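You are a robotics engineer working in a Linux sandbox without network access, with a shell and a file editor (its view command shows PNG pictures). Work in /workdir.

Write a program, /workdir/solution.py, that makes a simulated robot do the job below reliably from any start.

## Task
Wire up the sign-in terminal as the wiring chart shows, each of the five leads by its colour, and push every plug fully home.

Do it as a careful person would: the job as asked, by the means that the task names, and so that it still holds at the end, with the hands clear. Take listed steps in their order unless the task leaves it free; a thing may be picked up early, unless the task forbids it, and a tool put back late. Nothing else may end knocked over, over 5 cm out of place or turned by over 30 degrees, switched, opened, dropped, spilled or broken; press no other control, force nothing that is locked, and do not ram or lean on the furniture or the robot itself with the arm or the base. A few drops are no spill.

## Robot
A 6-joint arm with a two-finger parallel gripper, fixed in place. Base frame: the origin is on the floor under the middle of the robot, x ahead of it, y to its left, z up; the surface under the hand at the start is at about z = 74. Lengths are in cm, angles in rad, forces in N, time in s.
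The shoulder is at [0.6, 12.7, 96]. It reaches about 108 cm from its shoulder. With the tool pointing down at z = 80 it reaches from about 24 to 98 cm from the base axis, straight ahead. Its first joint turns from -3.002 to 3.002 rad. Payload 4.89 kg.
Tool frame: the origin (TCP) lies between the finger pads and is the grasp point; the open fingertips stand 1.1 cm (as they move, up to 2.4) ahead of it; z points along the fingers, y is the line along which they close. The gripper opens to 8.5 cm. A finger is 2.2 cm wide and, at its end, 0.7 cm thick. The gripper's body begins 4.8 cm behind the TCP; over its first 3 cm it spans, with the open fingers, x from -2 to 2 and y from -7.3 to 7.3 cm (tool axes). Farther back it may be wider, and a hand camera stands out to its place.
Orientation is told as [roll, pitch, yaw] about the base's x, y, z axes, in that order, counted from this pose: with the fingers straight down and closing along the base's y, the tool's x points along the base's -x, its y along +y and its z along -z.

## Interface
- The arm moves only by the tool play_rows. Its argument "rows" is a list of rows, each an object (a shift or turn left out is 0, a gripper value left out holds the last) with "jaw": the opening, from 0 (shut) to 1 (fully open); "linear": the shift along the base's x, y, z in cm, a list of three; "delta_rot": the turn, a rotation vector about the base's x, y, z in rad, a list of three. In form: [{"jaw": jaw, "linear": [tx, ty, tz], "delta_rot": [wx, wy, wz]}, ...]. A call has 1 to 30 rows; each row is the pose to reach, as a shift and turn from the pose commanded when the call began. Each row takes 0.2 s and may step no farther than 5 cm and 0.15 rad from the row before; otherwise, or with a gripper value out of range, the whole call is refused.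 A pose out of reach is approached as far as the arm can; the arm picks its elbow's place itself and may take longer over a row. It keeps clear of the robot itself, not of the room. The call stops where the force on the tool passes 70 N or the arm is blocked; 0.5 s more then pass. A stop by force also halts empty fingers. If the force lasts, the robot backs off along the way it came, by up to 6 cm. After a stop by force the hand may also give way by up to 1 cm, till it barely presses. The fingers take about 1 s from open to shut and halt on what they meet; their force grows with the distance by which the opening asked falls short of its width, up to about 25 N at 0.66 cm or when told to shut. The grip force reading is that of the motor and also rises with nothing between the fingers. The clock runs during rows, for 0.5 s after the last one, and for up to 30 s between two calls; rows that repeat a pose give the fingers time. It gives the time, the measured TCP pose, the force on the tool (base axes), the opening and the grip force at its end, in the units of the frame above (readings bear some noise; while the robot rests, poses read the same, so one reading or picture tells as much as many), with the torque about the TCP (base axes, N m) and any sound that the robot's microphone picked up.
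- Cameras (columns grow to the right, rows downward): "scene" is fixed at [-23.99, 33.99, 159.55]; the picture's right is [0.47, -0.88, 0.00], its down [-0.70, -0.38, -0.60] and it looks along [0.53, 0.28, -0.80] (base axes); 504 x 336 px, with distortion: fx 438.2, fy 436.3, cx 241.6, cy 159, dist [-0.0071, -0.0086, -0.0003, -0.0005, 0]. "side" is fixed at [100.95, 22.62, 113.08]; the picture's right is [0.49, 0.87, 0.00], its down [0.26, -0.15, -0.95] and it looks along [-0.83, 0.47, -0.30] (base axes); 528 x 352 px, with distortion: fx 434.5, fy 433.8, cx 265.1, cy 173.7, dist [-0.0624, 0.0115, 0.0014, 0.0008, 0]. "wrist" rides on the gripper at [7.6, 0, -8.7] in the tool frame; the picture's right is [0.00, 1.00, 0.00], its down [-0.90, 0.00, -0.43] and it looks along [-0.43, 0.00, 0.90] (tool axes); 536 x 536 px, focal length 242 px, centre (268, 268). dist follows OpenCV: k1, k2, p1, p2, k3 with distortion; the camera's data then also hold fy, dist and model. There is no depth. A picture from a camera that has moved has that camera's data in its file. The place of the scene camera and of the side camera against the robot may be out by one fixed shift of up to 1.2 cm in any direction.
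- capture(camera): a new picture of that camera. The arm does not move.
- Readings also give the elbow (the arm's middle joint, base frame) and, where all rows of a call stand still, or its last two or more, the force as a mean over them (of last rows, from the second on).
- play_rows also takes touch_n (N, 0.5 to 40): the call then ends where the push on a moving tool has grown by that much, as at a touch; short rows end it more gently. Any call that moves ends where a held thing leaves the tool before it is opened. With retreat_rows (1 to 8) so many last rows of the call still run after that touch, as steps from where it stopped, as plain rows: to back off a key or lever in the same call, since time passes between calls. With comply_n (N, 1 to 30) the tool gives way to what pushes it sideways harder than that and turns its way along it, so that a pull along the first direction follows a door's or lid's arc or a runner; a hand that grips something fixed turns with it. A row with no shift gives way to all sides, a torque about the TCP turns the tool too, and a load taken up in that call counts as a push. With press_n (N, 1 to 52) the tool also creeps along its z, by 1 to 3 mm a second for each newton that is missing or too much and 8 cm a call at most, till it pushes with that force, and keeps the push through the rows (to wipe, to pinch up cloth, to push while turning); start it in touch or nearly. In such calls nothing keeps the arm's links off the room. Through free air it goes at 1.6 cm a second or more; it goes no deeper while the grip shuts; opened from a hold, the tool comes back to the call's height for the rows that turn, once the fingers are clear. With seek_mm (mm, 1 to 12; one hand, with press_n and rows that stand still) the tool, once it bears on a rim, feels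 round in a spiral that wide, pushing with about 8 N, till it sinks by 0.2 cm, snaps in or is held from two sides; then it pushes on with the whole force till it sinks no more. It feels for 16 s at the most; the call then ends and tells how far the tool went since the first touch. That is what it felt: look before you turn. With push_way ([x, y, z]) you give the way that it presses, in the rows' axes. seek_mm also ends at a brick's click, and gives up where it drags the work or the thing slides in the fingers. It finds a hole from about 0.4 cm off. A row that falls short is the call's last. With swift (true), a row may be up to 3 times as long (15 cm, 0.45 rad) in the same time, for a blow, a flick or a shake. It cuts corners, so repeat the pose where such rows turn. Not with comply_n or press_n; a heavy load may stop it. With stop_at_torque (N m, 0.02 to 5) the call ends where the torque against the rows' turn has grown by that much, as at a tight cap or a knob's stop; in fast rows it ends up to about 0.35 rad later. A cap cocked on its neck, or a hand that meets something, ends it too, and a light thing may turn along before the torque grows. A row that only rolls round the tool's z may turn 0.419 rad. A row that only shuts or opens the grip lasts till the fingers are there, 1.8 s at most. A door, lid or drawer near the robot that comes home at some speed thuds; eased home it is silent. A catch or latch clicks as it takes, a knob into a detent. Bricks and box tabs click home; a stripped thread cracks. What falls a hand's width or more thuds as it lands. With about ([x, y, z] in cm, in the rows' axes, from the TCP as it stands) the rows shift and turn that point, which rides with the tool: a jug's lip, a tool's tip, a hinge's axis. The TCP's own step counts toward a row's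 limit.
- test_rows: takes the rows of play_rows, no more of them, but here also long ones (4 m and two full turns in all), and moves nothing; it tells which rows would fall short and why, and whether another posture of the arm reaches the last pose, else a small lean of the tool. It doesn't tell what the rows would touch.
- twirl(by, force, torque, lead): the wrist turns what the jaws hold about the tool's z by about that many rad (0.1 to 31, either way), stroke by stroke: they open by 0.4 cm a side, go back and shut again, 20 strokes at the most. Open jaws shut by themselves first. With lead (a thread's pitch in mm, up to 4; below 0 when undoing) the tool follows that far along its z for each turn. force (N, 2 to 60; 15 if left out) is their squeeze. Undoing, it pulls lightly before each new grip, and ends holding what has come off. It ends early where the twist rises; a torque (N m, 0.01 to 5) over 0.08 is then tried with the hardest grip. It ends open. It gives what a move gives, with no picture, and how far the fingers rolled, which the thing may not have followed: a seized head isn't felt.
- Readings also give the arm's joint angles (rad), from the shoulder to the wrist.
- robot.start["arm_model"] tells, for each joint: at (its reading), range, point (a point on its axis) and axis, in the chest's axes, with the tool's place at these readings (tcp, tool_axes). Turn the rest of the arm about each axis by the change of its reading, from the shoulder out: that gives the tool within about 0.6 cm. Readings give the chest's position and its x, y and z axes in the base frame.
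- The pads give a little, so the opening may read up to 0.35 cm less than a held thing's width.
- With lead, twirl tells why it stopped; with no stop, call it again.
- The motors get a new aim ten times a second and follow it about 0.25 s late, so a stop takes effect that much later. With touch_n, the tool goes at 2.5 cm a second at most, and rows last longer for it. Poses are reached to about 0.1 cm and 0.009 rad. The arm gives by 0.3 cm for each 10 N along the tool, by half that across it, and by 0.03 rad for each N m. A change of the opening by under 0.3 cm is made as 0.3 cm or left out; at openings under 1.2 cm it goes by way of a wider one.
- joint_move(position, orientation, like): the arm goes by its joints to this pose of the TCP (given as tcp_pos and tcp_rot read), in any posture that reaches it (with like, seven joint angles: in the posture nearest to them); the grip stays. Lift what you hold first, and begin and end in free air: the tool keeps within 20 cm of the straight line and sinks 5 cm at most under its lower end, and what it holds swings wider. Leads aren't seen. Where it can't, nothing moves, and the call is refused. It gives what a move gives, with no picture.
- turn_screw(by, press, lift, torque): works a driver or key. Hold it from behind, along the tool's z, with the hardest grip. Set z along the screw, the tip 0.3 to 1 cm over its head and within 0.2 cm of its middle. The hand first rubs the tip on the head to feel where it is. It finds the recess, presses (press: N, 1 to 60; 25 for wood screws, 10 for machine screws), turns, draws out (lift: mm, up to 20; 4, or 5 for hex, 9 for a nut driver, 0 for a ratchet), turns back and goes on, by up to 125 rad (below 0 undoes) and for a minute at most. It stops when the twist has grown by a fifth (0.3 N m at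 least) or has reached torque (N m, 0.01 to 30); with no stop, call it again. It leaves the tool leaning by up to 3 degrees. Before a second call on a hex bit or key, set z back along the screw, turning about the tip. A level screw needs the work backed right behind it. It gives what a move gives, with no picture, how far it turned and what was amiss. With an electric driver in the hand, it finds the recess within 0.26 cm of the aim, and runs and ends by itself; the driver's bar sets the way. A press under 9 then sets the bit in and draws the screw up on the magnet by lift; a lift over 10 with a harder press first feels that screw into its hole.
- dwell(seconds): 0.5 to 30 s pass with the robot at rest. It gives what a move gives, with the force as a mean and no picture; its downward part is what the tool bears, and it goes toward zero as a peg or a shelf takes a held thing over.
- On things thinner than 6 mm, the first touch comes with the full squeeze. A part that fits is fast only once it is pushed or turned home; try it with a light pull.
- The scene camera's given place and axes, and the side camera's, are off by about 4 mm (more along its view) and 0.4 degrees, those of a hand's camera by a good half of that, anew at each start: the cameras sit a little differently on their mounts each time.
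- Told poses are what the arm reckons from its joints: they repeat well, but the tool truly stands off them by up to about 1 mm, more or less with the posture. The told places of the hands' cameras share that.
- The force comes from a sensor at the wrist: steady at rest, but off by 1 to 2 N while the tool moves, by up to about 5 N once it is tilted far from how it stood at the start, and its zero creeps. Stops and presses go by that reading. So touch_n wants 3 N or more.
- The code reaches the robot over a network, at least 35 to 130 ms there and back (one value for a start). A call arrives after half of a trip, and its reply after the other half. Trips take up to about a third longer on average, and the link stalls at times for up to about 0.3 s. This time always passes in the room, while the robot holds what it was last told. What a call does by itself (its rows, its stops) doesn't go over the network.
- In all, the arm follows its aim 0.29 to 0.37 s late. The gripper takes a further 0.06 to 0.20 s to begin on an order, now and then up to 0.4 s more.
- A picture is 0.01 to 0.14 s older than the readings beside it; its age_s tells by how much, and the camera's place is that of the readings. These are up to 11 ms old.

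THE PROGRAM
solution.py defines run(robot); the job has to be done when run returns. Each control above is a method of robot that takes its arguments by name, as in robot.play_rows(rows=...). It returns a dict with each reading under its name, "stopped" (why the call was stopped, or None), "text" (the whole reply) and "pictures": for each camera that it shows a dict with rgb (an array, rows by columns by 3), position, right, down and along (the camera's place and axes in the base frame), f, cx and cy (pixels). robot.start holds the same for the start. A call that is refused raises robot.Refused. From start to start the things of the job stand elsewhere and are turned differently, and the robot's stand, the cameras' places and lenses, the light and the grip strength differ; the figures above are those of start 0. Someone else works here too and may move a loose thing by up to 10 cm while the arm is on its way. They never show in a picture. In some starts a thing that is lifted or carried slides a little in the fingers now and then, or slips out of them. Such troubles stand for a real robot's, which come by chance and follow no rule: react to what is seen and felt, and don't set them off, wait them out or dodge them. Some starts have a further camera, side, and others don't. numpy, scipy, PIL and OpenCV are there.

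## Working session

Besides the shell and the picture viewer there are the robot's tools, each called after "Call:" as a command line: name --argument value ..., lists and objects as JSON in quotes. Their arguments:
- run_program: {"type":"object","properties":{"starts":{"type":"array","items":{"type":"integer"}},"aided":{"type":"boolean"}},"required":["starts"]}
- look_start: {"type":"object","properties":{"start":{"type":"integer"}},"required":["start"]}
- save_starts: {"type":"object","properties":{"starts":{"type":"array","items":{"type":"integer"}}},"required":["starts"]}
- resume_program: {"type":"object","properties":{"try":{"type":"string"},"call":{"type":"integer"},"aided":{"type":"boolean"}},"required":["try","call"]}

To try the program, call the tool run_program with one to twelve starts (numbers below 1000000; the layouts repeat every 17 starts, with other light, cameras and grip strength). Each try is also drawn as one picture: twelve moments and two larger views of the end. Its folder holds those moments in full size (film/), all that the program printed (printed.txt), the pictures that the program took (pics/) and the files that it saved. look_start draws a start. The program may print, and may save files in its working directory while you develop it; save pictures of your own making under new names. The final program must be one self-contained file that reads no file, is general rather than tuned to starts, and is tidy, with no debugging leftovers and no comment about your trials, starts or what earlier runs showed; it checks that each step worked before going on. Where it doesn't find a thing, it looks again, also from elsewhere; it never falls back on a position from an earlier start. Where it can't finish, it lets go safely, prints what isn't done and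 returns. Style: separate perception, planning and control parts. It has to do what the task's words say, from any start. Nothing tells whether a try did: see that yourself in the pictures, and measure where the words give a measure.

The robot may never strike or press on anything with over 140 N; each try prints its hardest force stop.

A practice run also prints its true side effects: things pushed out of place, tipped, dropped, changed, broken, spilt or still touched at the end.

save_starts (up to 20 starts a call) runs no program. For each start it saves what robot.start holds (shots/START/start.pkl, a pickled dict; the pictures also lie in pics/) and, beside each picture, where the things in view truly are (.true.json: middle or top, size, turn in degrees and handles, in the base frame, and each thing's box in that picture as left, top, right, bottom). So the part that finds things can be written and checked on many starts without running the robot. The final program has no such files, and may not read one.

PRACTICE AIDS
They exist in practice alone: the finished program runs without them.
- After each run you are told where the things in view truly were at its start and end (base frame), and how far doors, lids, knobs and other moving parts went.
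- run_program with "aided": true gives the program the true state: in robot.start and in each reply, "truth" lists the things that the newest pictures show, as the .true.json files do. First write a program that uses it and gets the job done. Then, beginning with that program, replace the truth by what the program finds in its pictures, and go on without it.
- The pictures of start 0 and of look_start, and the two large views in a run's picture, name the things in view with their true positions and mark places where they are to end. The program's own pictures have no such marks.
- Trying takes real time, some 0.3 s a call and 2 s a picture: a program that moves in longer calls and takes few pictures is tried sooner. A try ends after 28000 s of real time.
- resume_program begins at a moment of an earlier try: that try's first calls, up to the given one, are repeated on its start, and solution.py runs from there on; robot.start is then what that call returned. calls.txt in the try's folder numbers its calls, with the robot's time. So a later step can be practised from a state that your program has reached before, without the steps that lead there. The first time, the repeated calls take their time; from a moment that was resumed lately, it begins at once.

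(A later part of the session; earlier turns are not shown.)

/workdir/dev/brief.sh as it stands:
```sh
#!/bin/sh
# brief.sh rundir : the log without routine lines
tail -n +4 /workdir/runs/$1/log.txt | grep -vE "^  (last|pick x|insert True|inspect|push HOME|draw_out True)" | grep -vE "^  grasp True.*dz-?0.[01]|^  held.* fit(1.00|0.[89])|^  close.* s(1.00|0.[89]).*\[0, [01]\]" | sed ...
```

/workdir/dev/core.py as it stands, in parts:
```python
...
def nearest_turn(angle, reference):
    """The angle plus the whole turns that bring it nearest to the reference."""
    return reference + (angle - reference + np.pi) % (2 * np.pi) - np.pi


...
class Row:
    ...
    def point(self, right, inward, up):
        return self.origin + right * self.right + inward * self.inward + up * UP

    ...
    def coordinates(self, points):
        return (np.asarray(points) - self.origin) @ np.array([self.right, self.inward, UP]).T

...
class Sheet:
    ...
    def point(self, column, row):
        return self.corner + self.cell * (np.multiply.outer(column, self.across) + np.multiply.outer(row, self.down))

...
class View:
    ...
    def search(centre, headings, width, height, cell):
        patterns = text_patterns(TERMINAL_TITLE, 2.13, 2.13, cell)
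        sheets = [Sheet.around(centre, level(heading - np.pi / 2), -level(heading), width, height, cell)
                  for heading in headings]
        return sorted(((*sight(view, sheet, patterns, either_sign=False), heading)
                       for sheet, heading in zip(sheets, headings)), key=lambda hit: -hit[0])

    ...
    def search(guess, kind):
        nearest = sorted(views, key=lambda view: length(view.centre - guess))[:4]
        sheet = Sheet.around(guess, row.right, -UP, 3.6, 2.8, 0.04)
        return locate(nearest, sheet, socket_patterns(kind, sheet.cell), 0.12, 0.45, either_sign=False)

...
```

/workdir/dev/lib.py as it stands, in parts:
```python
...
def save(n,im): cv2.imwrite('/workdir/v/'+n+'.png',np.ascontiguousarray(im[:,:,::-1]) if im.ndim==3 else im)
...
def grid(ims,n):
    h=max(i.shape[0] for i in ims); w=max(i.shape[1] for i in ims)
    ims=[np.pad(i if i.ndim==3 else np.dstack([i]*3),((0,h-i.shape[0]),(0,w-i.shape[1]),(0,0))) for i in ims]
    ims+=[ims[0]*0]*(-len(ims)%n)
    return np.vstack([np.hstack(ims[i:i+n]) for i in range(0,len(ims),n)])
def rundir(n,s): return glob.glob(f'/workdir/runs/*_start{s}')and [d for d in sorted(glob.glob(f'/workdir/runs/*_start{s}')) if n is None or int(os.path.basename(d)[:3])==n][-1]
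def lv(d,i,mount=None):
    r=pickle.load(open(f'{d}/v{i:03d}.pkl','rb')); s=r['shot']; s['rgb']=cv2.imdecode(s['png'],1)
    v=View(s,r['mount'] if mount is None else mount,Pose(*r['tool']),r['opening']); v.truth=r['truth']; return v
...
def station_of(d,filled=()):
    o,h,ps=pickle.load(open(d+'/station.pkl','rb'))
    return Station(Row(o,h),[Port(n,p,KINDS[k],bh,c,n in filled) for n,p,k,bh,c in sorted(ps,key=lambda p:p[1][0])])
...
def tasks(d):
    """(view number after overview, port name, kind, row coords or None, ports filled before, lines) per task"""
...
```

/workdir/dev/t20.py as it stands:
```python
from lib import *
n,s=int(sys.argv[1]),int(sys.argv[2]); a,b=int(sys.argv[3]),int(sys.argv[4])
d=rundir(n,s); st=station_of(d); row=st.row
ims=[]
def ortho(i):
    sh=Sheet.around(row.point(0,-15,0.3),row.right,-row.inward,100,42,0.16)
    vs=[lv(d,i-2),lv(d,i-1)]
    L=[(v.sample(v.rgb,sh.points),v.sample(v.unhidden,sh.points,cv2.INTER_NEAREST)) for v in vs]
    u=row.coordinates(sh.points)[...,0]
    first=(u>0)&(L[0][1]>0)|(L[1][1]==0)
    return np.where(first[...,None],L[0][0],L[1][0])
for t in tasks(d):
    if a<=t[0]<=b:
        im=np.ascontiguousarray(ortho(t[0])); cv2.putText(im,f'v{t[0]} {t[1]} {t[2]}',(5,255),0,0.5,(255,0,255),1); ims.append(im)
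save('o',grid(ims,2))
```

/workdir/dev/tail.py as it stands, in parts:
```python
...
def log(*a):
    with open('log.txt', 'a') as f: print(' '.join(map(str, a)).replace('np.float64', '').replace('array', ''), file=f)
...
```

```bash
cd /workdir; for s in 120 121 123 127; do ls runs/026_start$s | head -8 | tr '\n' ' '; cat runs/026_start$s/log.txt 2>/dev/null | cut -c1-250; echo; done; awk '/^TASK t1233/,/^TASK t1512/' runs/026_start116/log.txt | grep -v "inspect.*s1.00" | cut -c1-150; cd dev; python t20.py 26 116 115 166
```

```text
pics printed.txt solution.py v000.pkl 
pics printed.txt solution.py v000.pkl 
log.txt pics printed.txt solution.py v000.pkl v001.pkl    move short t4 v0 [-76.27  86.26 112.  ] 2.33 at [ 24.41  26.08 111.99] 0.48  ["out of reach, approached as far as the arm can: row 8 (row 8: the arm would meet the robot's body; short by 1.6 cm and 0.017 rad)"] [0.5, -1.4, 0.8]
   move short t13 v1 [-76.27  86.26 112.  ] 3.03 at [ 24.45  26.07 112.  ] 0.48  ["out of reach, approached as far as the arm can: row 1 (row 1: the arm would meet the robot's body; short by 3.9 cm and 0.087 rad)"] [0.6, -1.5, 0.8]

pics printed.txt solution.py v000.pkl 
TASK t1233 v130 POWER PACK DRAW black [-13.7 -16.9   0.7] h115 r-1 roll2 s0.90 seen 1 of 1 setbacks 0
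  drawplan 13 end [-13.7 -16.9   0.7] (([-10.8, -21.4,   2.5]), (2.44), ([ -3. , -29.2,   2.5]), (2.61))
  drawplan 19 end [-13.7 -16.9   0.7] (([-10.8, -21.3,   2.5]), (2.44), ([ -1.3, -26.8,   2.5]), (2.83))
  grasp False lean0.00 roll-0.00 open1.6 dz0.07 w 0.0 21.6
TASK t1270 v135 POWER PACK DRAW black [-4.1 -1.7  0.5] h9 r2 roll1 s0.62 seen 1 of 1 setbacks 1
  drawplan 10 end [-4.1 -1.7  0.5] (([ -4. , -21.8,   2.5]), (2.62), ([ 12. , -21.9,   2.5]), (3.29))
  drawplan 26 end [-4.1 -1.7  0.5] (([ -3.8, -21.9,   2.5]), (2.62), ([ 12.2, -21.9,   2.5]), (3.28))
  grasp True lean0.00 roll-0.00 open1.6 dz0.07 w 0.31 27.0
TASK t1315 v140 POWER PACK connect black [  1.1 -22.6   0.7] h-175 r-1 roll-4 s0.90 seen 1 of 1 setbacks 2
  close black [  1.1 -22.6   0.7] h-174 r-1 roll4 s0.96  cov/beside [0, 0]
  last [ 0.06 -0.01 -0.  ] s0.52
  grasp True lean0.54 roll0.00 open2.6 dz-0.02 w 1.2 27.1
  pick x-0.26 z2.59 lean31.4 s0.96
  held t1341 v145 x-0.21 z2.60 lean31.0 s1.00 fit1.00  rise -0 y0.00 roll1 w 1.2
  held t1357 v146 x-0.21 z2.60 lean31.0 s1.00 fit0.69  rise 4 y0.00 roll1 w 1.2
  push HOME [0.03 0.  ] r-0 -0.85/3 -0.84/3 -0.72/6 -0.70/9 -0.58/8 -0.54/10 -0.53/11 -0.46/13 -0.43/15 -0.06/9* -0.06/11 -0.07/14 -0.06/16 -0.06/11
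  insert True
   t1398 heard: pop
  inspect red False [ 0.01 -0.    0.06] s0.83 h0.1 
  inspect green False [0.02 0.   0.08] s0.97 h0.4 
  inspect green True [-0.02 -0.05  0.08] s0.73 h0.2 
  inspect yellow False [ 0.   -0.08  0.1 ] s0.93 h-1.4 
  inspect black False [-0.22  0.11 -0.05] s0.98 h-1.0 
  inspect black True [-0.24  0.11  0.  ] s0.94 h-1.2 
  inspect green False [-0.01  0.03  0.11] s0.82 h-0.1 
  inspect green True [-0.03 -0.02  0.04] s0.80 h0.8 
  inspect yellow False [ 0.11  0.   -0.02] s0.89 h-1.1 
  inspect black False [0. 0. 0.] s0.00 h0.0 
  inspect black True [0. 0. 0.] s0.00 h0.0 
  inspect black False [-0.28 -0.02 -0.  ] s0.05 h0.2 
  inspect black True [-0.42 -0.04  0.  ] s0.03 h0.5 
  grasp True lean0.33 roll0.00 open3.2 dz0.04 w 1.43 26.1
  pick x-0.32 z2.49 lean19.0 s0.00
   t1434 heard: pop
  held t1437 v159 x-0.25 z2.45 lean16.7 s0.92 fit0.92  rise 2 y0.03 roll-3 w 1.43
  push HOME [-0.05  0.07] r-0 -0.93/2 -0.95/4 -0.78/5 -0.74/6 -0.73/9 -0.60/8 -0.58/11 -0.51/13 -0.19/8* -0.08/8 -0.07/11 -0.07/14 -0.07/17 -0.08/8
  insert True
  reseat POWER True
TASK t1477 v161 POWER PACK DRAW black [11.8 -1.5  0.9] h43 r3 roll5 s0.52 seen 1 of 1 setbacks 0
  drawplan 4 end [11.8 -1.5  0.9] None
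  drawplan 23 end [11.8 -1.5  0.9] None
TASK t1494 v166 POWER PACK DRAW black [10.2 -1.4  0.6] h-167 r-1 roll-1 s0.95 seen 1 of 1 setbacks 1
  drawplan 1 end [10.2 -1.4  0.6] None
  drawplan 15 end [10.2 -1.4  0.6] None
TASK t1512 v171 POWER PACK DRAW black [10.  -1.4  0.6] h-168 r-0 roll-0 s0.95 seen 1 of 1 setbacks 2
```

View /workdir/v/o.png

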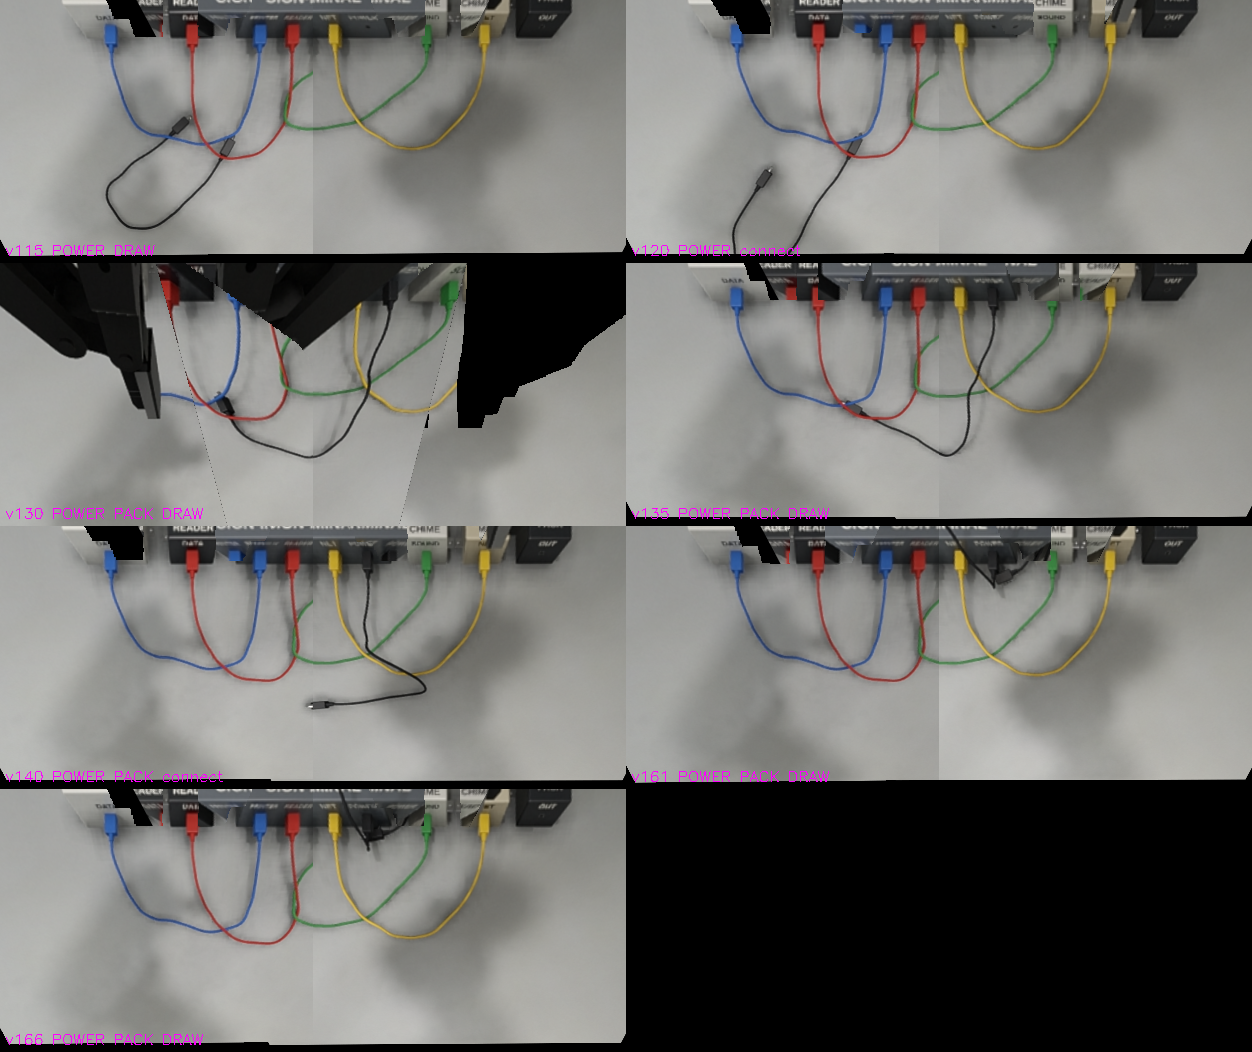

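```bash
cd /workdir/dev; cat > t36.py <<'E'
from lib import *
d=rundir(int(sys.argv[1]),int(sys.argv[2]))
save('o',grid([cv2.resize(lv(d,int(i)).rgb[0:450,43:493],(380,380),interpolation=cv2.INTER_AREA) for i in sys.argv[3:]],3))
E
python t36.py 26 116 143 144 145 146 147 150; awk '$2>1385 && $2<1402' ../runs/026_start116/calls.txt | tr '\n' ';'
```

```text
676 1386.2 s play_rows;677 1387.5 s play_rows;678 1390.0 s play_rows;679 1391.9 s play_rows;680 1393.2 s play_rows;681 1397.7 s play_rows;682 1397.9 s capture;683 1399.7 s play_rows;684 1400.2 s capture;
```

View /workdir/v/o.png

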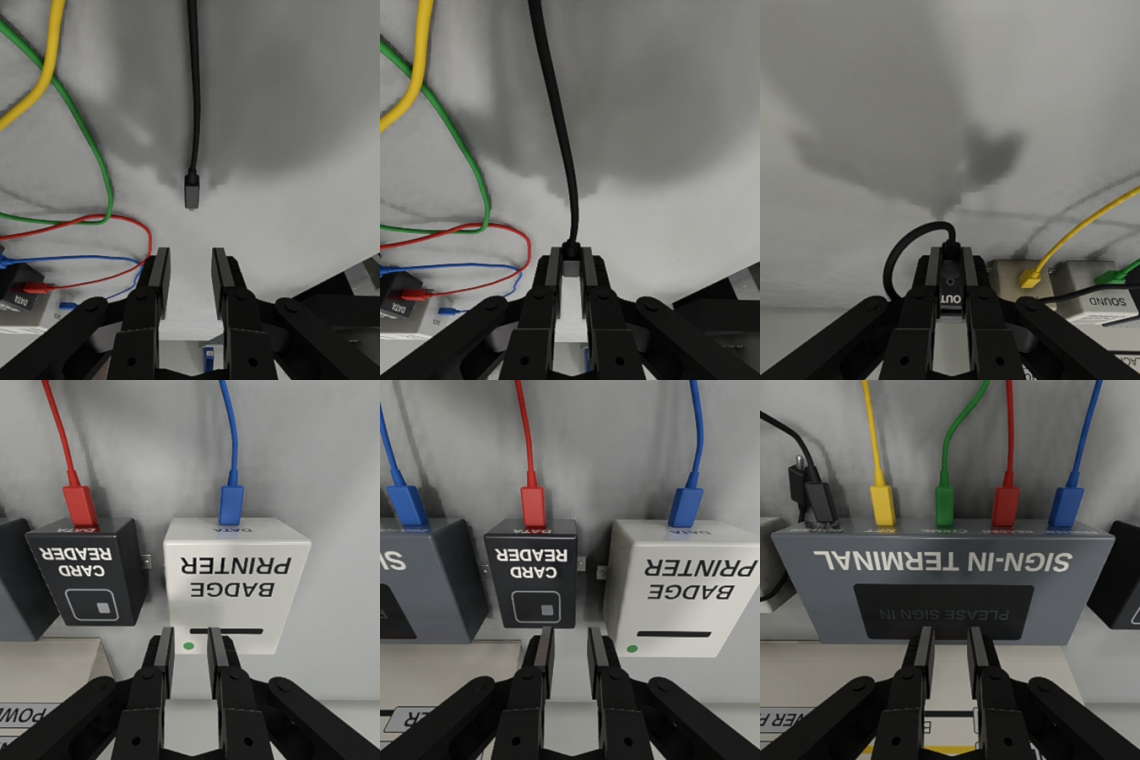

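```bash
cd /workdir/dev; cat > t38.py <<'E'
from lib import *
ims=[]; n=[0,0]
for d in sorted(glob.glob('/workdir/runs/02[356]_start*')):
    if not os.path.exists(d+'/station.pkl'): continue
    st=station_of(d); row=st.row
    for v,name,kind,rc,filled,block in tasks(d):
        m=re.search(r'close \w+ \[(.*?)\] h(\S+)',block); hv=re.findall(r'held t\d+ v(\d+)',block)
        if kind!='connect' or not hv or 'push' not in block: continue
        port=next(p for p in st.ports if p.name==name); other=next(p for p in st.ports if p.colour==port.colour and p is not port)
        if other.name not in filled: n[0]+=1; continue
        n[1]+=1
        c=row.point(*map(float,m[1].split())); h=np.radians(float(m[2]))
        az=np.arctan2(c[1]-12.7+12.7-0,c[0]-6); h=nearest_turn(h,az-0.2)
        anchor=other.position-5*row.inward; end=port.position-10.4*row.inward
        b=lambda p: np.arctan2(*(anchor-p)[1::-1])
        b0=(b(c)-h)%(2*np.pi); b1=b0+nearest_turn(b(end)-b(c),0)-(row.heading-h)
        if not 0<b1<2*np.pi:
            i=int(hv[1 if d[-12:-9]=='026' else 0])-1
            print(d[-12:],v,name,row.coordinates(c).round(0)[:2],'h%.0f b0 %.0f b1 %.0f'%tuple(np.degrees([h,b0,b1])))
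            im=cv2.resize(lv(d,i).rgb[130:430,88:448],None,fx=.8,fy=.8,interpolation=cv2.INTER_AREA); cv2.putText(im,d[-12:]+' v%d'%v,(3,14),0,.45,(255,0,255)); ims.append(im)
print(n); save('o',grid(ims,4))
E
python t38.py
```

```text
026_start116 140 POWER PACK [  1. -23.] h186 b0 238 b1 438
[126, 129]
```

View /workdir/v/o.png

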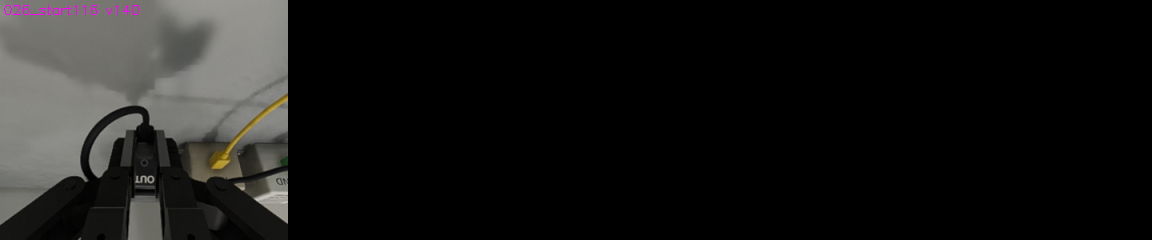

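```bash
cd /workdir
grep -B6 -A2 "STOP" runs/026_start126/log.txt | cut -c1-140; echo; dev/brief.sh 026_start119 125 | grep -v drawplan | sed -n '1,200p' | grep -v "^TASK.*sb0$" | cut -c1-125 | head -42; grep "inspect green" runs/026_start119/log.txt | cut -c1-70
```

```text
  drawplan 15 end [-11.6 -16.5   0.6] (([-19.9, -17.2,   2.5]), (-0.17), ([-25.4, -26.7,   2.5]), (0.44))
  drawplan 9 end [-11.6 -16.5   0.6] (([-20.1, -17.1,   2.5]), (-0.17), ([-25.6, -26.6,   2.5]), (0.44))
  grasp True lean0.00 roll0.00 open1.6 dz0.05 w 0.6 28.6
TASK t856 v85 READER connect red [-18.7 -21.9   0.6] h44 r0 roll5 s1.00 seen 7 of 7 setbacks 4
  close red [-18.7 -21.9   0.6] h44 r-1 roll1 s1.00  cov/beside [0, 1]
  last [-0.02 -0.03 -0.  ] s1.00
   STOP t879 stopped in row 4: the force on the tool passed its limit at 70 N (the readings a dict_keys(['jaw'])
  grasp False lean0.32 roll0.00 open2.9 dz0.41 w 1.93 0.1
  pick None

TASK t227 v28 BADGE PRINTER connect blue [-35. -12.8 0.6] h111 r0 s1.00 seen 10 of 10 sb1
 CARRIES other lead
 put_back None
TASK t418 v46 PRINTER connect blue [-11.7 -16.1 0.9] h47 r-5 s1.00 seen 9 of 9 sb1
TASK t689 v76 DOOR CHIME connect green [ 24.3 -20.7 0.6] h27 r-0 s0.99 seen 5 of 6 sb1
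TASK t832 v91 CHIME DRAW green [ -5.5 -16.4 0.7] h143 r-3 s1.00 seen 5 of 5 sb1
TASK t877 v96 CHIME connect green [ 1.5 -17. 0.7] h139 r-1 s1.00 seen 5 of 5 sb2
TASK t1098 v119 NET connect yellow [ -1.7 -21.4 0.7] h156 r-0 s1.00 seen 3 of 3 sb1
 move short t1212 v130 [27.76 45.48 77.94] 2.37 at [20.35 58.42 78.03] 3.0  9: TOUCH [] [0.0, 0.2, 0.3]
 put_back None
TASK t1231 v132 POWER DRAW black [-21.8 -13.2 0.6] h-173 r1 s1.00 seen 2 of 2 sb1
 move short t1266 v135 [38.98 53.78 77.94] 2.89 at [25.87 61.35 77.97] 3.18  8: TOUCH [] [-1.0, 1.4, 1.0]
 put_back None
TASK t1285 v137 POWER PACK DRAW black [ 22.5 -12. 0.6] h-1 r0 s1.00 seen 2 of 2 sb2
 move short t1318 v140 [55.08 50.26 77.94] 1.03 at [44.89 60.5 77.95] 0.25  9: TOUCH [] [-1.5, 3.8, 1.2]
 put_back None
TASK t1343 v144 POWER PACK DRAW black [ 22.1 -12.2 0.5] h9 r2 s0.59 seen 1 of 2 sb3
TASK t1387 v149 POWER PACK connect black [ 18.5 -10. 0.6] h5 r-1 s1.00 seen 2 of 2 sb4
TASK t1404 v154 POWER PACK connect black [ 18.5 -10. 0.7] h6 r0 s1.00 seen 2 of 2 sb5
 close black [ 18.4 -10. 0.6] h5 r1 s0.99 [1, 1]
 grasp False lean0.23 roll0.00 dz0.56 w 2.6 0.1
 pick None
TASK t1440 v160 POWER DRAW black [-20.8 -11.7 0.6] h135 r0 s1.00 seen 2 of 2 sb6
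TASK t1486 v165 POWER PACK connect black [ 18.3 -10.2 0.7] h31 r2 s1.00 seen 2 of 2 sb7
TASK t1502 v170 POWER PACK connect black [ 18.3 -10.2 0.6] h31 r1 s1.00 seen 2 of 2 sb8
TASK t1518 v175 POWER DRAW black [-15.3 -21. 0.6] h129 r-0 s1.00 seen 2 of 2 sb9
TASK t1559 v180 POWER PACK connect black [19.3 -7.2 0.6] h49 r0 s0.98 seen 2 of 2 sb10
 close black [19.3 -7.1 0.6] h49 r-1 s1.00 [1, 1]
 grasp False lean0.20 roll0.00 dz0.91 w 2.64 0.3
 pick None
TASK t1590 v186 POWER PACK connect black [19.2 -7. 0.5] h52 r-1 s0.91 seen 2 of 2 sb11
 close black [19.2 -7. 0.6] h51 r-1 s1.00 [1, 1]
 grasp False lean0.19 roll0.00 dz0.74 w 2.64 0.2
 pick None
TASK t1620 v192 POWER PACK DRAW black [18.2 -1.6 0.7] h106 r4 s0.56 seen 2 of 2 sb12
TASK t1665 v197 POWER PACK connect black [ 7.5 -16.2 0.7] h77 r-1 s1.00 seen 2 of 2 sb13
 close black [ 7.6 -16.2 0.7] h76 r-0 s1.00 [1, 1]
 CARRIES other lead
 move short t1704 v202 [61.29 65.58 81.43] 1.58 at [48.76 63.16 81.59] 1.47  3: TOUCH [] [-5.4, 2.2, 0.1]
 put_back None
 t1722 heard: pop
TASK t1758 v207 POWER PACK connect black [ 10.2 -21.8 0.6] h99 r-1 s1.00 seen 2 of 2 sb14
  inspect green False [-0.57  0.03  0.01] s0.17 h-0.9 
  inspect green True [-0.57  0.09  0.01] s0.17 h-0.6 
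  inspect green False [-0.19  0.01  0.01] s0.04 h0.2 
  inspect green True [-0.28 -0.01  0.  ] s0.02 h0.2 
  inspect green False [-0.15 -0.06 -0.1 ] s0.98 h-0.0 
  inspect green True [-0.17 -0.06 -0.06] s0.92 h0.6 
  inspect green False [0.01 0.02 0.02] s1.00 h-0.1 
  inspect green True [-0.04 -0.    0.1 ] s0.92 h0.2 
  inspect green False [-0.15 -0.04 -0.04] s1.00 h-1.0 
  inspect green True [-0.16 -0.05 -0.04] s0.93 h-0.1 
```

```bash
cd /workdir/dev; grep ^TASK ../runs/026_start119/log.txt | head -9 | cut -c1-110; python - <<'E'
import glob,re,numpy as np
for d in sorted(glob.glob('/workdir/runs/02[3456]_start*')):
    try: L=open(d+'/log.txt').read().split('\n')
    except: continue
    X=[(m[1],float(m[3].split()[0]),float(m[4])) for l in L if (m:=re.match(r'  inspect (\w+) (\w+) \[(.*?)\] s(\S+)',l))]
    X=[x for x in X if x[2]>0.45]
    if not X: continue
    x=np.array([a[1] for a in X]); print(d[-12:].replace('_start',':'),'med %.2f'%np.median(x),'low',np.sort(x)[:3],end=' | ')
print()
E
python t20.py 26 119 16 132
```

```text
TASK t88 v16 BADGE PRINTER DRAW blue [-34.8  -2.7   0.6] h167 r-1 roll-2 s1.00 seen 10 of 10 setbacks 0
TASK t163 v23 DOOR CHIME DRAW green [19.3 -4.7  0.6] h1 r-1 roll6 s1.00 seen 9 of 10 setbacks 0
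TASK t227 v28 BADGE PRINTER connect blue [-35.  -12.8   0.6] h111 r0 roll-0 s1.00 seen 10 of 10 setbacks 1
TASK t317 v36 PRINTER connect blue [  3.  -17.3   0.8] h-23 r2 roll2 s0.75 seen 9 of 9 setbacks 0
TASK t418 v46 PRINTER connect blue [-11.7 -16.1   0.9] h47 r-5 roll-1 s1.00 seen 9 of 9 setbacks 1
TASK t499 v56 CARD READER connect red [-10.  -23.6   0.7] h-166 r0 roll-4 s0.99 seen 8 of 8 setbacks 0
TASK t592 v66 READER connect red [ 16.3 -17.5   0.6] h13 r-0 roll-0 s1.00 seen 7 of 7 setbacks 0
TASK t689 v76 DOOR CHIME connect green [ 24.3 -20.7   0.6] h27 r-0 roll7 s0.99 seen 5 of 6 setbacks 1
TASK t780 v86 CHIME DRAW None seen 4 of 5 setbacks 0
023:102 med 0.03 low [-0.02 -0.01 -0.  ] | 023:105 med 0.04 low [-0.01  0.    0.01] | 023:109 med 0.01 low [-0.14 -0.04  0.  ] | 023:110 med 0.04 low [-0.01 -0.01 -0.01] | 023:114 med 0.04 low [-0.06 -0.04 -0.01] | 023:116 med 0.01 low [-0.04 -0.03 -0.02] | 024:109 med 0.02 low [-0.15 -0.01  0.  ] | 025:103 med 0.02 low [-0.01 -0.01  0.  ] | 025:104 med 0.01 low [-0.08 -0.06 -0.04] | 025:106 med 0.04 low [-0.01  0.01  0.01] | 025:107 med 0.04 low [-0.03  0.    0.01] | 025:108 med 0.01 low [-0.05 -0.02 -0.02] | 025:111 med 0.01 low [-0.03 -0.03 -0.03] | 025:112 med 0.01 low [-0.09 -0.03 -0.02] | 025:113 med 0.03 low [-0.05 -0.03 -0.01] | 025:115 med 0.02 low [-0.05 -0.01  0.01] | 025:117 med 0.02 low [-0.02 -0.   -0.  ] | 025:118 med 0.04 low [-0.    0.01  0.01] | 026:104 med 0.01 low [-0.04 -0.03 -0.02] | 026:106 med 0.05 low [0.   0.02 0.02] | 026:116 med -0.01 low [-0.24 -0.22 -0.03] | 026:119 med 0.01 low [-0.17 -0.16 -0.16] | 026:122 med 0.01 low [-0.04 -0.03 -0.01] | 026:124 med 0.04 low [-0.02 -0.   -0.  ] | 026:125 med 0.03 low [-0.04 -0.02 -0.01] | 026:126 med 0.01 low [-0.03 -0.03 -0.02] | 
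```

```bash
cd /workdir/dev; python t20.py 26 119 16 99; python - <<'E'
import cv2
im=cv2.imread('/workdir/v/o.png'); print(im.shape); cv2.imwrite('/workdir/v/o.png',cv2.resize(im,None,fx=.8,fy=.8,interpolation=cv2.INTER_AREA))
E
```

```text
(1578, 1252, 3)
```

View /workdir/v/o.png

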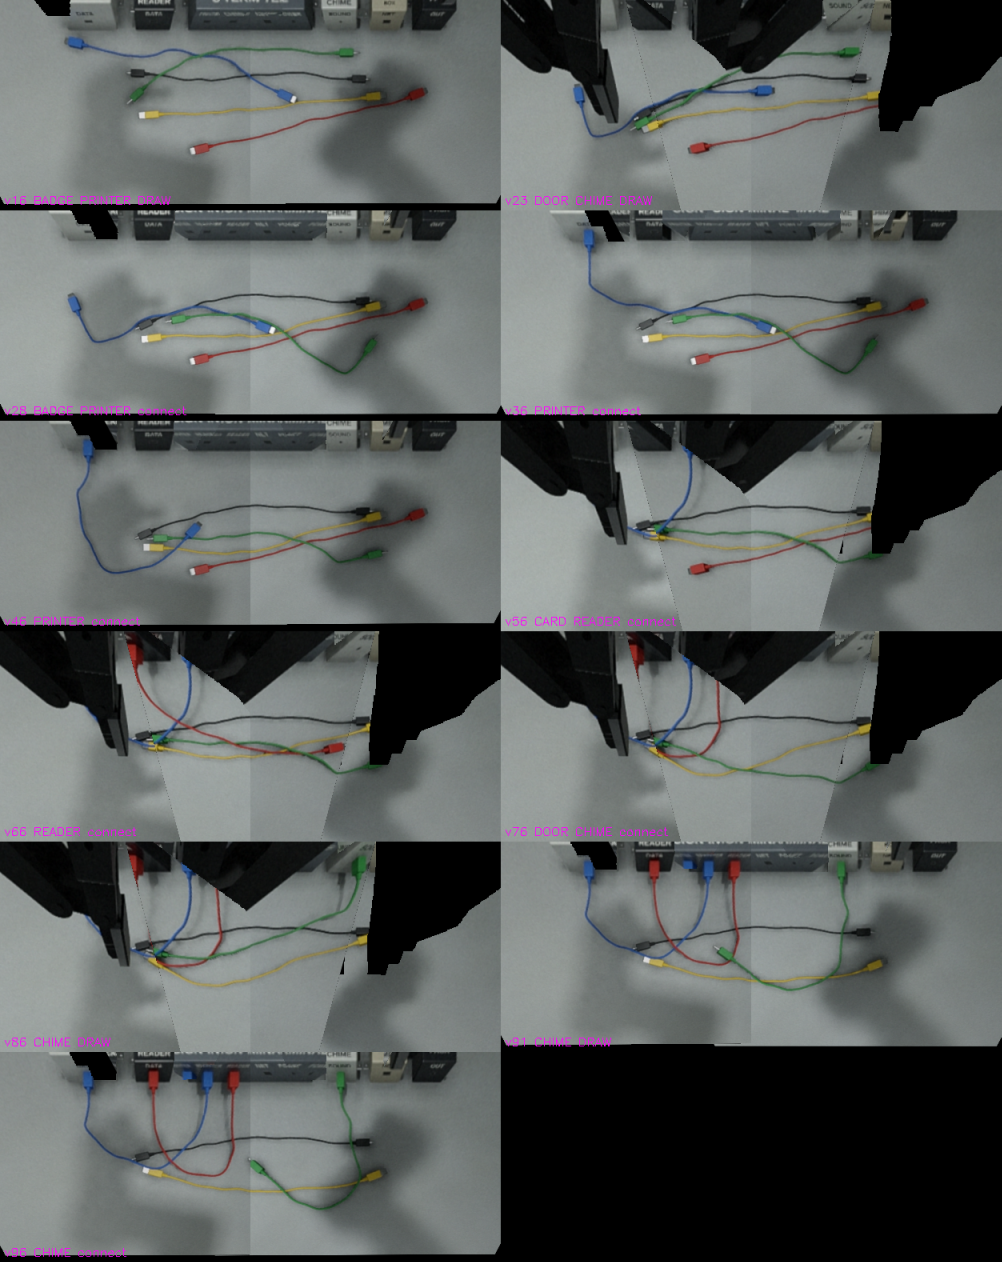

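```bash
cd /workdir; grep -h "^  grasp" runs/02[356]_*/log.txt | awk '{dz=substr($6,3)+0; if (dz>0.11) print $2,$3,$5,$6,$8}' | sort -k3,4 | tr '\n' ';'; echo; grep -h "^  grasp" runs/02[356]_*/log.txt | wc -l; grep -h "^TASK" runs/02[356]_*/log.txt | grep -E " s0\.[0-6]" | sed -E 's/TASK t[0-9]+ //; s/ r-?[0-9]+ roll-?[0-9]+//; s/ seen.*//; s/ +/ /g' | tr '\n' ';'; cd dev; python - <<'E'
from lib import *
import PIL.Image as I
for s in (123,120):
    d=rundir(26,s); print(os.listdir(d+'/pics'))
E
```

```text
True lean0.00 open1.6 dz0.20 0.12;True lean0.17 open2.6 dz0.31 1.45;False lean0.23 open2.6 dz0.56 2.6;False lean0.19 open2.6 dz0.74 2.64;False lean0.20 open2.6 dz0.91 2.64;True lean0.26 open2.9 dz0.12 1.72;False lean0.32 open2.9 dz0.41 1.93;
469
v36 PRINTER DRAW blue [-14.8 -14.8 0.7] h27 s0.54;v41 PRINTER connect blue [-15.7 -22.4 0.6] h74 s0.67;v86 POWER DRAW black [ 4.8 -1.8 0.7] h171 s0.47;v129 POWER PACK DRAW black [ 4.6 -1.6 0.6] h-167 s0.62;v57 POWER DRAW black [ 10.5 -29.6 0.7] h151 s0.68;v112 NETWORK BOX DRAW yellow [ 7.4 -19.2 0.5] h10 s0.67;v57 POWER PACK DRAW black [ 0.3 -2.3 0.9] h36 s0.53;v71 POWER DRAW black [ 4.5 -2. 0.4] h71 s0.42;v47 POWER DRAW black [ 17.9 -22.1 0.6] h154 s0.36;v67 NET connect yellow [ -9.4 -21. 0.7] h-158 s0.59;v66 NET DRAW yellow [ -6.9 -18.4 0.8] h-145 s0.61;v60 DOOR CHIME DRAW green [ 33.3 -10.4 0.6] h58 s0.58;v135 POWER PACK DRAW black [-4.1 -1.7 0.5] h9 s0.62;v161 POWER PACK DRAW black [11.8 -1.5 0.9] h43 s0.52;v144 POWER PACK DRAW black [ 22.1 -12.2 0.5] h9 s0.59;v192 POWER PACK DRAW black [18.2 -1.6 0.7] h106 s0.56;['000_scene.png', '000_wrist.json', '000_scene.json', '000_wrist.png', '006_wrist.png', '006_wrist.json', '003_wrist.png', '003_wrist.json', '000_side.json', '000_side.png']
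['000_scene.png', '000_wrist.json', '000_scene.json', '000_wrist.png', '003_wrist.png', '003_wrist.json', '000_side.json', '000_side.png']
```

Call:
save_starts --starts '[120,121,123,127]'

```text
shots/120: start.pkl, pics/000_scene.true.json, pics/000_wrist.true.json, pics/000_side.true.json
shots/121: start.pkl, pics/000_scene.true.json, pics/000_wrist.true.json, pics/000_side.true.json
shots/123: start.pkl, pics/000_scene.true.json, pics/000_wrist.true.json, pics/000_side.true.json
shots/127: start.pkl, pics/000_scene.true.json, pics/000_wrist.true.json, pics/000_side.true.json
```

```bash
cd /workdir && wc -l src/*.py && cat src/p0_head.py src/p1_model.py
```

```text
   22 src/p0_head.py
  315 src/p1_model.py
  381 src/p2_survey.py
  275 src/p3_leads.py
  325 src/p4_plan.py
  146 src/p5_control.py
  297 src/p6_job.py
 1761 total
"""Wire up the sign-in terminal as its wiring chart shows.

The hand camera is calibrated on the scene, the chart and the labels are read and the ports are measured. Then, plug
by plug: look over the table, pick a plug that lies free (or draw one free by its cable), check how it sits in the
fingers and push it home. At the end every port is inspected.

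The parts of this file: models, perception, planning, control, and the job that joins them.
Lengths are in cm, angles in rad and forces in N, in the base frame unless another is named.
"""
import itertools
from dataclasses import dataclass, replace
from enum import Enum
from functools import cached_property, lru_cache

import cv2
import numpy as np
from scipy.ndimage import map_coordinates
from scipy.optimize import least_squares, linear_sum_assignment
from scipy.sparse.csgraph import dijkstra
from scipy.spatial.distance import cdist
from scipy.spatial.transform import Rotation


# ======================================================================================================================
# Models of the robot and of the equipment
# ======================================================================================================================

UP = np.array([0.0, 0.0, 1.0])
TOOL_DOWN = np.diag([-1.0, 1.0, -1.0])
CAMERA_IN_TOOL = np.array([7.6, 0.0, -8.7])
FULL_OPENING = 8.5
PAD_HALF_WIDTH = 1.1
PAD_THICKNESS = 0.75
ROUGH_TABLE_HEIGHT = 74.0

TERMINAL_TITLE = 'SIGN-IN TERMINAL'
TERMINAL_LABELS = ('PRINTER', 'READER', 'CHIME', 'NET', 'POWER')
DEVICE_NAMES = ('BADGE PRINTER', 'CARD READER', 'DOOR CHIME', 'NETWORK BOX', 'POWER PACK')
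HUES = {'red': (2, 24), 'yellow': (50, 24), 'green': (130, 36), 'blue': (217, 36)}  # middle and play, in degrees
COLOURS = (*HUES, 'black')
TERMINAL_HEIGHT = 6.0
TERMINAL_HALF_WIDTH = 12.5
TITLE_SETBACK = 2.0
BOX_HALF_WIDTH, BOX_DEPTH = 5.4, 12.0
CHART_NEAREST, CHART_HEIGHT = 9.0, 32.0
PORT_HEIGHT = 3.0
LABEL_HEIGHT = 4.9
BODY_LENGTH, BODY_HEIGHT, BODY_ROUNDING = 2.8, 1.2, 0.24
BOOT_LENGTH = 1.0
CABLE_RADIUS = 0.2
CABLE_LENGTH = 40.0


@dataclass(frozen=True)
class Kind:
    """A kind of connector: the size of its socket, the width of the plug's body and the length of its tip."""
    socket: tuple
    is_round: bool
    width: float
    tip: float


KINDS = (Kind((1.3, 0.52), False, 1.7, 0.9), Kind((1.25, 0.87), False, 1.4, 1.3),
         Kind((0.42, 0.42), True, 1.4, 1.4), Kind((0.62, 0.62), True, 1.4, 1.0))


class JobError(Exception):
    """The job cannot go on."""


def other_colours(colour):
    return [other for other in COLOURS if other != colour]


def length(vector):
    return np.linalg.norm(vector, axis=-1)


def unit(vector):
    return vector / length(vector)[..., None]


def level(heading):
    """The horizontal unit vector at this heading."""
    return np.array([np.cos(heading), np.sin(heading), 0.0])


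def nearest_turn(angle, reference):
    """The angle plus the whole turns that bring it nearest to the reference."""
    return reference + (angle - reference + np.pi) % (2 * np.pi) - np.pi


def attitude(heading, rise, roll):
    """Axes whose x points at the heading, raised by `rise`, and that are rolled about that x."""
    return Rotation.from_euler('ZYX', [heading, -rise, roll]).as_matrix()


def cuboid(xs, ys, zs):
    """All points that have one of these coordinates on each axis."""
    return np.array(list(itertools.product(xs, ys, zs)), float)


def block_clearance(blocks, points):
    """The least distance of points from upright blocks, each given by its lowest and its highest corner."""
    return min(np.maximum(low - points, points - high).max(1).min() for low, high in blocks)


@dataclass(frozen=True)
class Pose:
    """A pose of the tool. The hand camera looks along the heading; with a lean the fingers point that way too."""
    position: np.ndarray
    heading: float
    lean: float = 0.0
    roll: float = 0.0

    @cached_property
    def axes(self):
        return attitude(self.heading, self.lean, self.roll) @ TOOL_DOWN

    def to_base(self, points):
        return self.position + np.asarray(points) @ self.axes.T

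    def to_tool(self, points):
        return (np.asarray(points) - self.position) @ self.axes

    @classmethod
    def of(cls, reading):
        """The measured pose. The first and the last joint tell which turn of the heading it is."""
        roll, pitch, yaw = reading['tcp_rot']
        joints = reading['joint angles']
        return cls(np.array(reading['tcp_pos']), nearest_turn(yaw, joints[0] - joints[-1]), -pitch, roll)

    def shifted(self, shift):
        return replace(self, position=self.position + shift)

    def placing(self, in_tool, at):
        """This attitude, moved so that a point of the tool lies at the given place."""
        return replace(self, position=at - self.axes @ in_tool)

    def towards(self, other, share):
        """The pose at this share of the way to another."""
        return Pose(*(a + (b - a) * share for a, b in zip((self.position, self.heading, self.lean, self.roll),
                                                          (other.position, other.heading, other.lean, other.roll))))


def fingertip(opening):
    """How far the fingertips stand ahead of the TCP at this opening."""
    return np.sqrt(5.75 ** 2 - (opening / 2 - 0.55) ** 2) - 3.28


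def gripper_parts(opening):
    """The corners of convex parts that enclose the gripper, in the tool frame."""
    half, tip = opening / 2, fingertip(opening)
    swing = 0.8 * (1 - opening / FULL_OPENING)
    knuckle = (3.06 + 3.15 * np.cos(swing) + 0.38 * np.sin(swing), -8.35 + 3.15 * np.sin(swing))
    finger = [cuboid((-PAD_HALF_WIDTH, PAD_HALF_WIDTH), (half, half + PAD_THICKNESS), (tip - 3.8, tip)),
              cuboid((-0.9, 0.9), (half, half + 1.45), (tip - 3.8, tip - 1.0)),
              np.vstack([cuboid((-1.4, 1.4), (half, half + 1.6), (tip - 3.6,)),
                         cuboid((-1.4, 1.4), (half, half + 3.2), (tip - 4.7, tip - 5.7))]),
              np.vstack([cuboid((-2, 2), (half + 0.1, half + 1.45), (tip - 3.8, tip - 5)),
                         cuboid((-2, 2), (0.6, 2), (-7.75,))]),
              np.vstack([cuboid((-1.2, 1.2), (half + 1.9, half + 3.2), (tip - 5.1,)),
                         cuboid((-1.2, 1.2), (3, knuckle[0] + 0.7), (knuckle[1] - 0.7, knuckle[1] + 0.3))])]
    return finger + [part * [1, -1, 1] for part in finger] + [cuboid((-3.2, 3.2), (-3.8, 3.8), (-8.5, -6.2))]


@dataclass(frozen=True)
class Row:
    """The line of the box fronts: its middle on the table, and the heading that points into the fronts.

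    Row coordinates count from there to the right, inward and up."""
    origin: np.ndarray
    heading: float

    @property
    def inward(self):
        return level(self.heading)

    @property
    def right(self):
        return level(self.heading - np.pi / 2)

    @property
    def table(self):
        return self.origin[2]

    def point(self, right, inward, up):
        return self.origin + right * self.right + inward * self.inward + up * UP

    def place(self, coordinates):
        return self.origin + coordinates @ np.array([self.right, self.inward, UP])

    def coordinates(self, points):
        return (np.asarray(points) - self.origin) @ np.array([self.right, self.inward, UP]).T

    def distance(self, points):
        """How far the points are in front of the boxes."""
        return (self.origin - points) @ self.inward


@dataclass(frozen=True)
class Plug:
    """A plug: the middle of its body, axes whose x points to its tip, and how well pictures bear that out."""
    colour: str
    kind: Kind
    centre: np.ndarray
    axes: np.ndarray
    support: float = 0.0
    on_side: bool = False

    @property
    def heading(self):
        return np.arctan2(self.axes[1, 0], self.axes[0, 0])

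    @property
    def rise(self):
        return np.arcsin(self.axes[2, 0])

    @property
    def width(self):
        return BODY_HEIGHT if self.on_side else self.kind.width

    @property
    def height(self):
        return self.kind.width if self.on_side else BODY_HEIGHT

    @property
    def fits_port(self):
        return self.kind.is_round or not self.on_side

    @property
    def half_size(self):
        return np.array([BODY_LENGTH, self.width, self.height]) / 2

    @property
    def front(self):
        return self.place([BODY_LENGTH / 2, 0, 0])

    @property
    def body(self):
        return self.place(cuboid((-1, 1), (-1, 1), (-1, 1)) * self.half_size)

    @property
    def ends(self):
        """The corners of two convex parts that enclose the tip and the boot."""
        across, high = np.outer(self.kind.socket, (-0.5, 0.5))[::-1 if self.on_side else 1]
        return [self.place(cuboid(BODY_LENGTH / 2 + np.array([0, self.kind.tip]), across, high)),
                self.place(cuboid(-BODY_LENGTH / 2 - np.array([0, BOOT_LENGTH]), (-0.3, 0.3), (-0.3, 0.3)))]

    def place(self, points):
        """Where points are that are given in the plug's own axes."""
        return self.centre + np.asarray(points) @ self.axes.T

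    def turned_over(self):
        """The plug as it would lie on the next face of its body."""
        return replace(self, on_side=not self.on_side, centre=self.place([0, 0, (self.width - self.height) / 2]))

    def pitched(self, angle):
        """The plug with its body lowered by turning it about the middle of its tip."""
        pivot = np.array([(BODY_LENGTH + self.kind.tip) / 2, 0, 0])
        axes = self.axes @ attitude(0, angle, 0)
        return replace(self, centre=self.place(pivot) - axes @ pivot, axes=axes)

    def clearance(self, points):
        """The least distance of the points from the body, the tip and the boot."""
        ends = np.array([BODY_LENGTH + 2 * self.kind.tip, *self.kind.socket]) / 2
        return block_clearance([(-self.half_size, self.half_size), (-ends, ends)], (points - self.centre) @ self.axes)

    def in_base(self, pose):
        """A plug that is given in the tool frame, with the tool at this pose."""
        return replace(self, centre=pose.to_base(self.centre), axes=pose.axes @ self.axes)

    def in_tool(self, pose):
        """The plug in the frame of the tool at this pose."""
        return replace(self, centre=pose.to_tool(self.centre), axes=pose.axes.T @ self.axes)

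    def held_at(self, pose):
        """The plug in the tool frame, as pads that shut at this pose centre it and square it up."""
        sideways = np.array([0.0, 1.0, 0.0])
        forward = unit(self.axes[:, 0] @ pose.axes * (1 - sideways))
        return replace(self, centre=pose.to_tool(self.centre) * (1 - sideways),
                       axes=np.array([forward, sideways, np.cross(forward, sideways)]).T)


@dataclass(eq=False)
class Port:
    """A socket, the height of its box, the colour that the chart gives it and whether it has its plug."""
    name: str
    position: np.ndarray
    kind: Kind
    box_height: float
    colour: str
    filled: bool = False


@dataclass(frozen=True)
class Station:
    """The row of boxes, with their ports from left to right."""
    row: Row
    ports: list

    def seated(self, port):
        """The port's plug as it stands when it is fully home."""
        return Plug(port.colour, port.kind, port.position - BODY_LENGTH / 2 * self.row.inward,
                    attitude(self.row.heading, 0, 0))

    def open_ports(self, colour=None):
        """The ports that still want a plug, or one of this colour."""
        return [port for port in self.ports if not port.filled and colour in (None, port.colour)]

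    def filled_ports(self, colour=None):
        return [port for port in self.ports if port.filled and colour in (None, port.colour)]

    @property
    def wired(self):
        """The colours of the leads that are in at both ends."""
        return [colour for colour in COLOURS if not self.open_ports(colour)]

    @cached_property
    def boxes(self):
        """Blocks in row coordinates that enclose the boxes."""
        rights = self.row.coordinates([port.position for port in self.ports])[:, 0]
        return [np.array([(right - BOX_HALF_WIDTH, 0, 0), (right + BOX_HALF_WIDTH, BOX_DEPTH, port.box_height)])
                for port, right in zip(self.ports, rights)]

    @property
    def plugs_home(self):
        """Blocks in row coordinates that enclose the plugs in the ports."""
        return [self.row.coordinates(port.position)
                + np.array([(-port.kind.width / 2, -BODY_LENGTH - BOOT_LENGTH, -BODY_HEIGHT / 2),
                            (port.kind.width / 2, 0, BODY_HEIGHT / 2)]) for port in self.filled_ports()]

    def clearance(self, points):
        """The least distance of the points from those blocks and from the room that the chart may take."""
        chart = np.array([(-100, CHART_NEAREST, 0), (100, 100, CHART_HEIGHT)])
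        return block_clearance([*self.boxes, *self.plugs_home, chart], self.row.coordinates(points))
```

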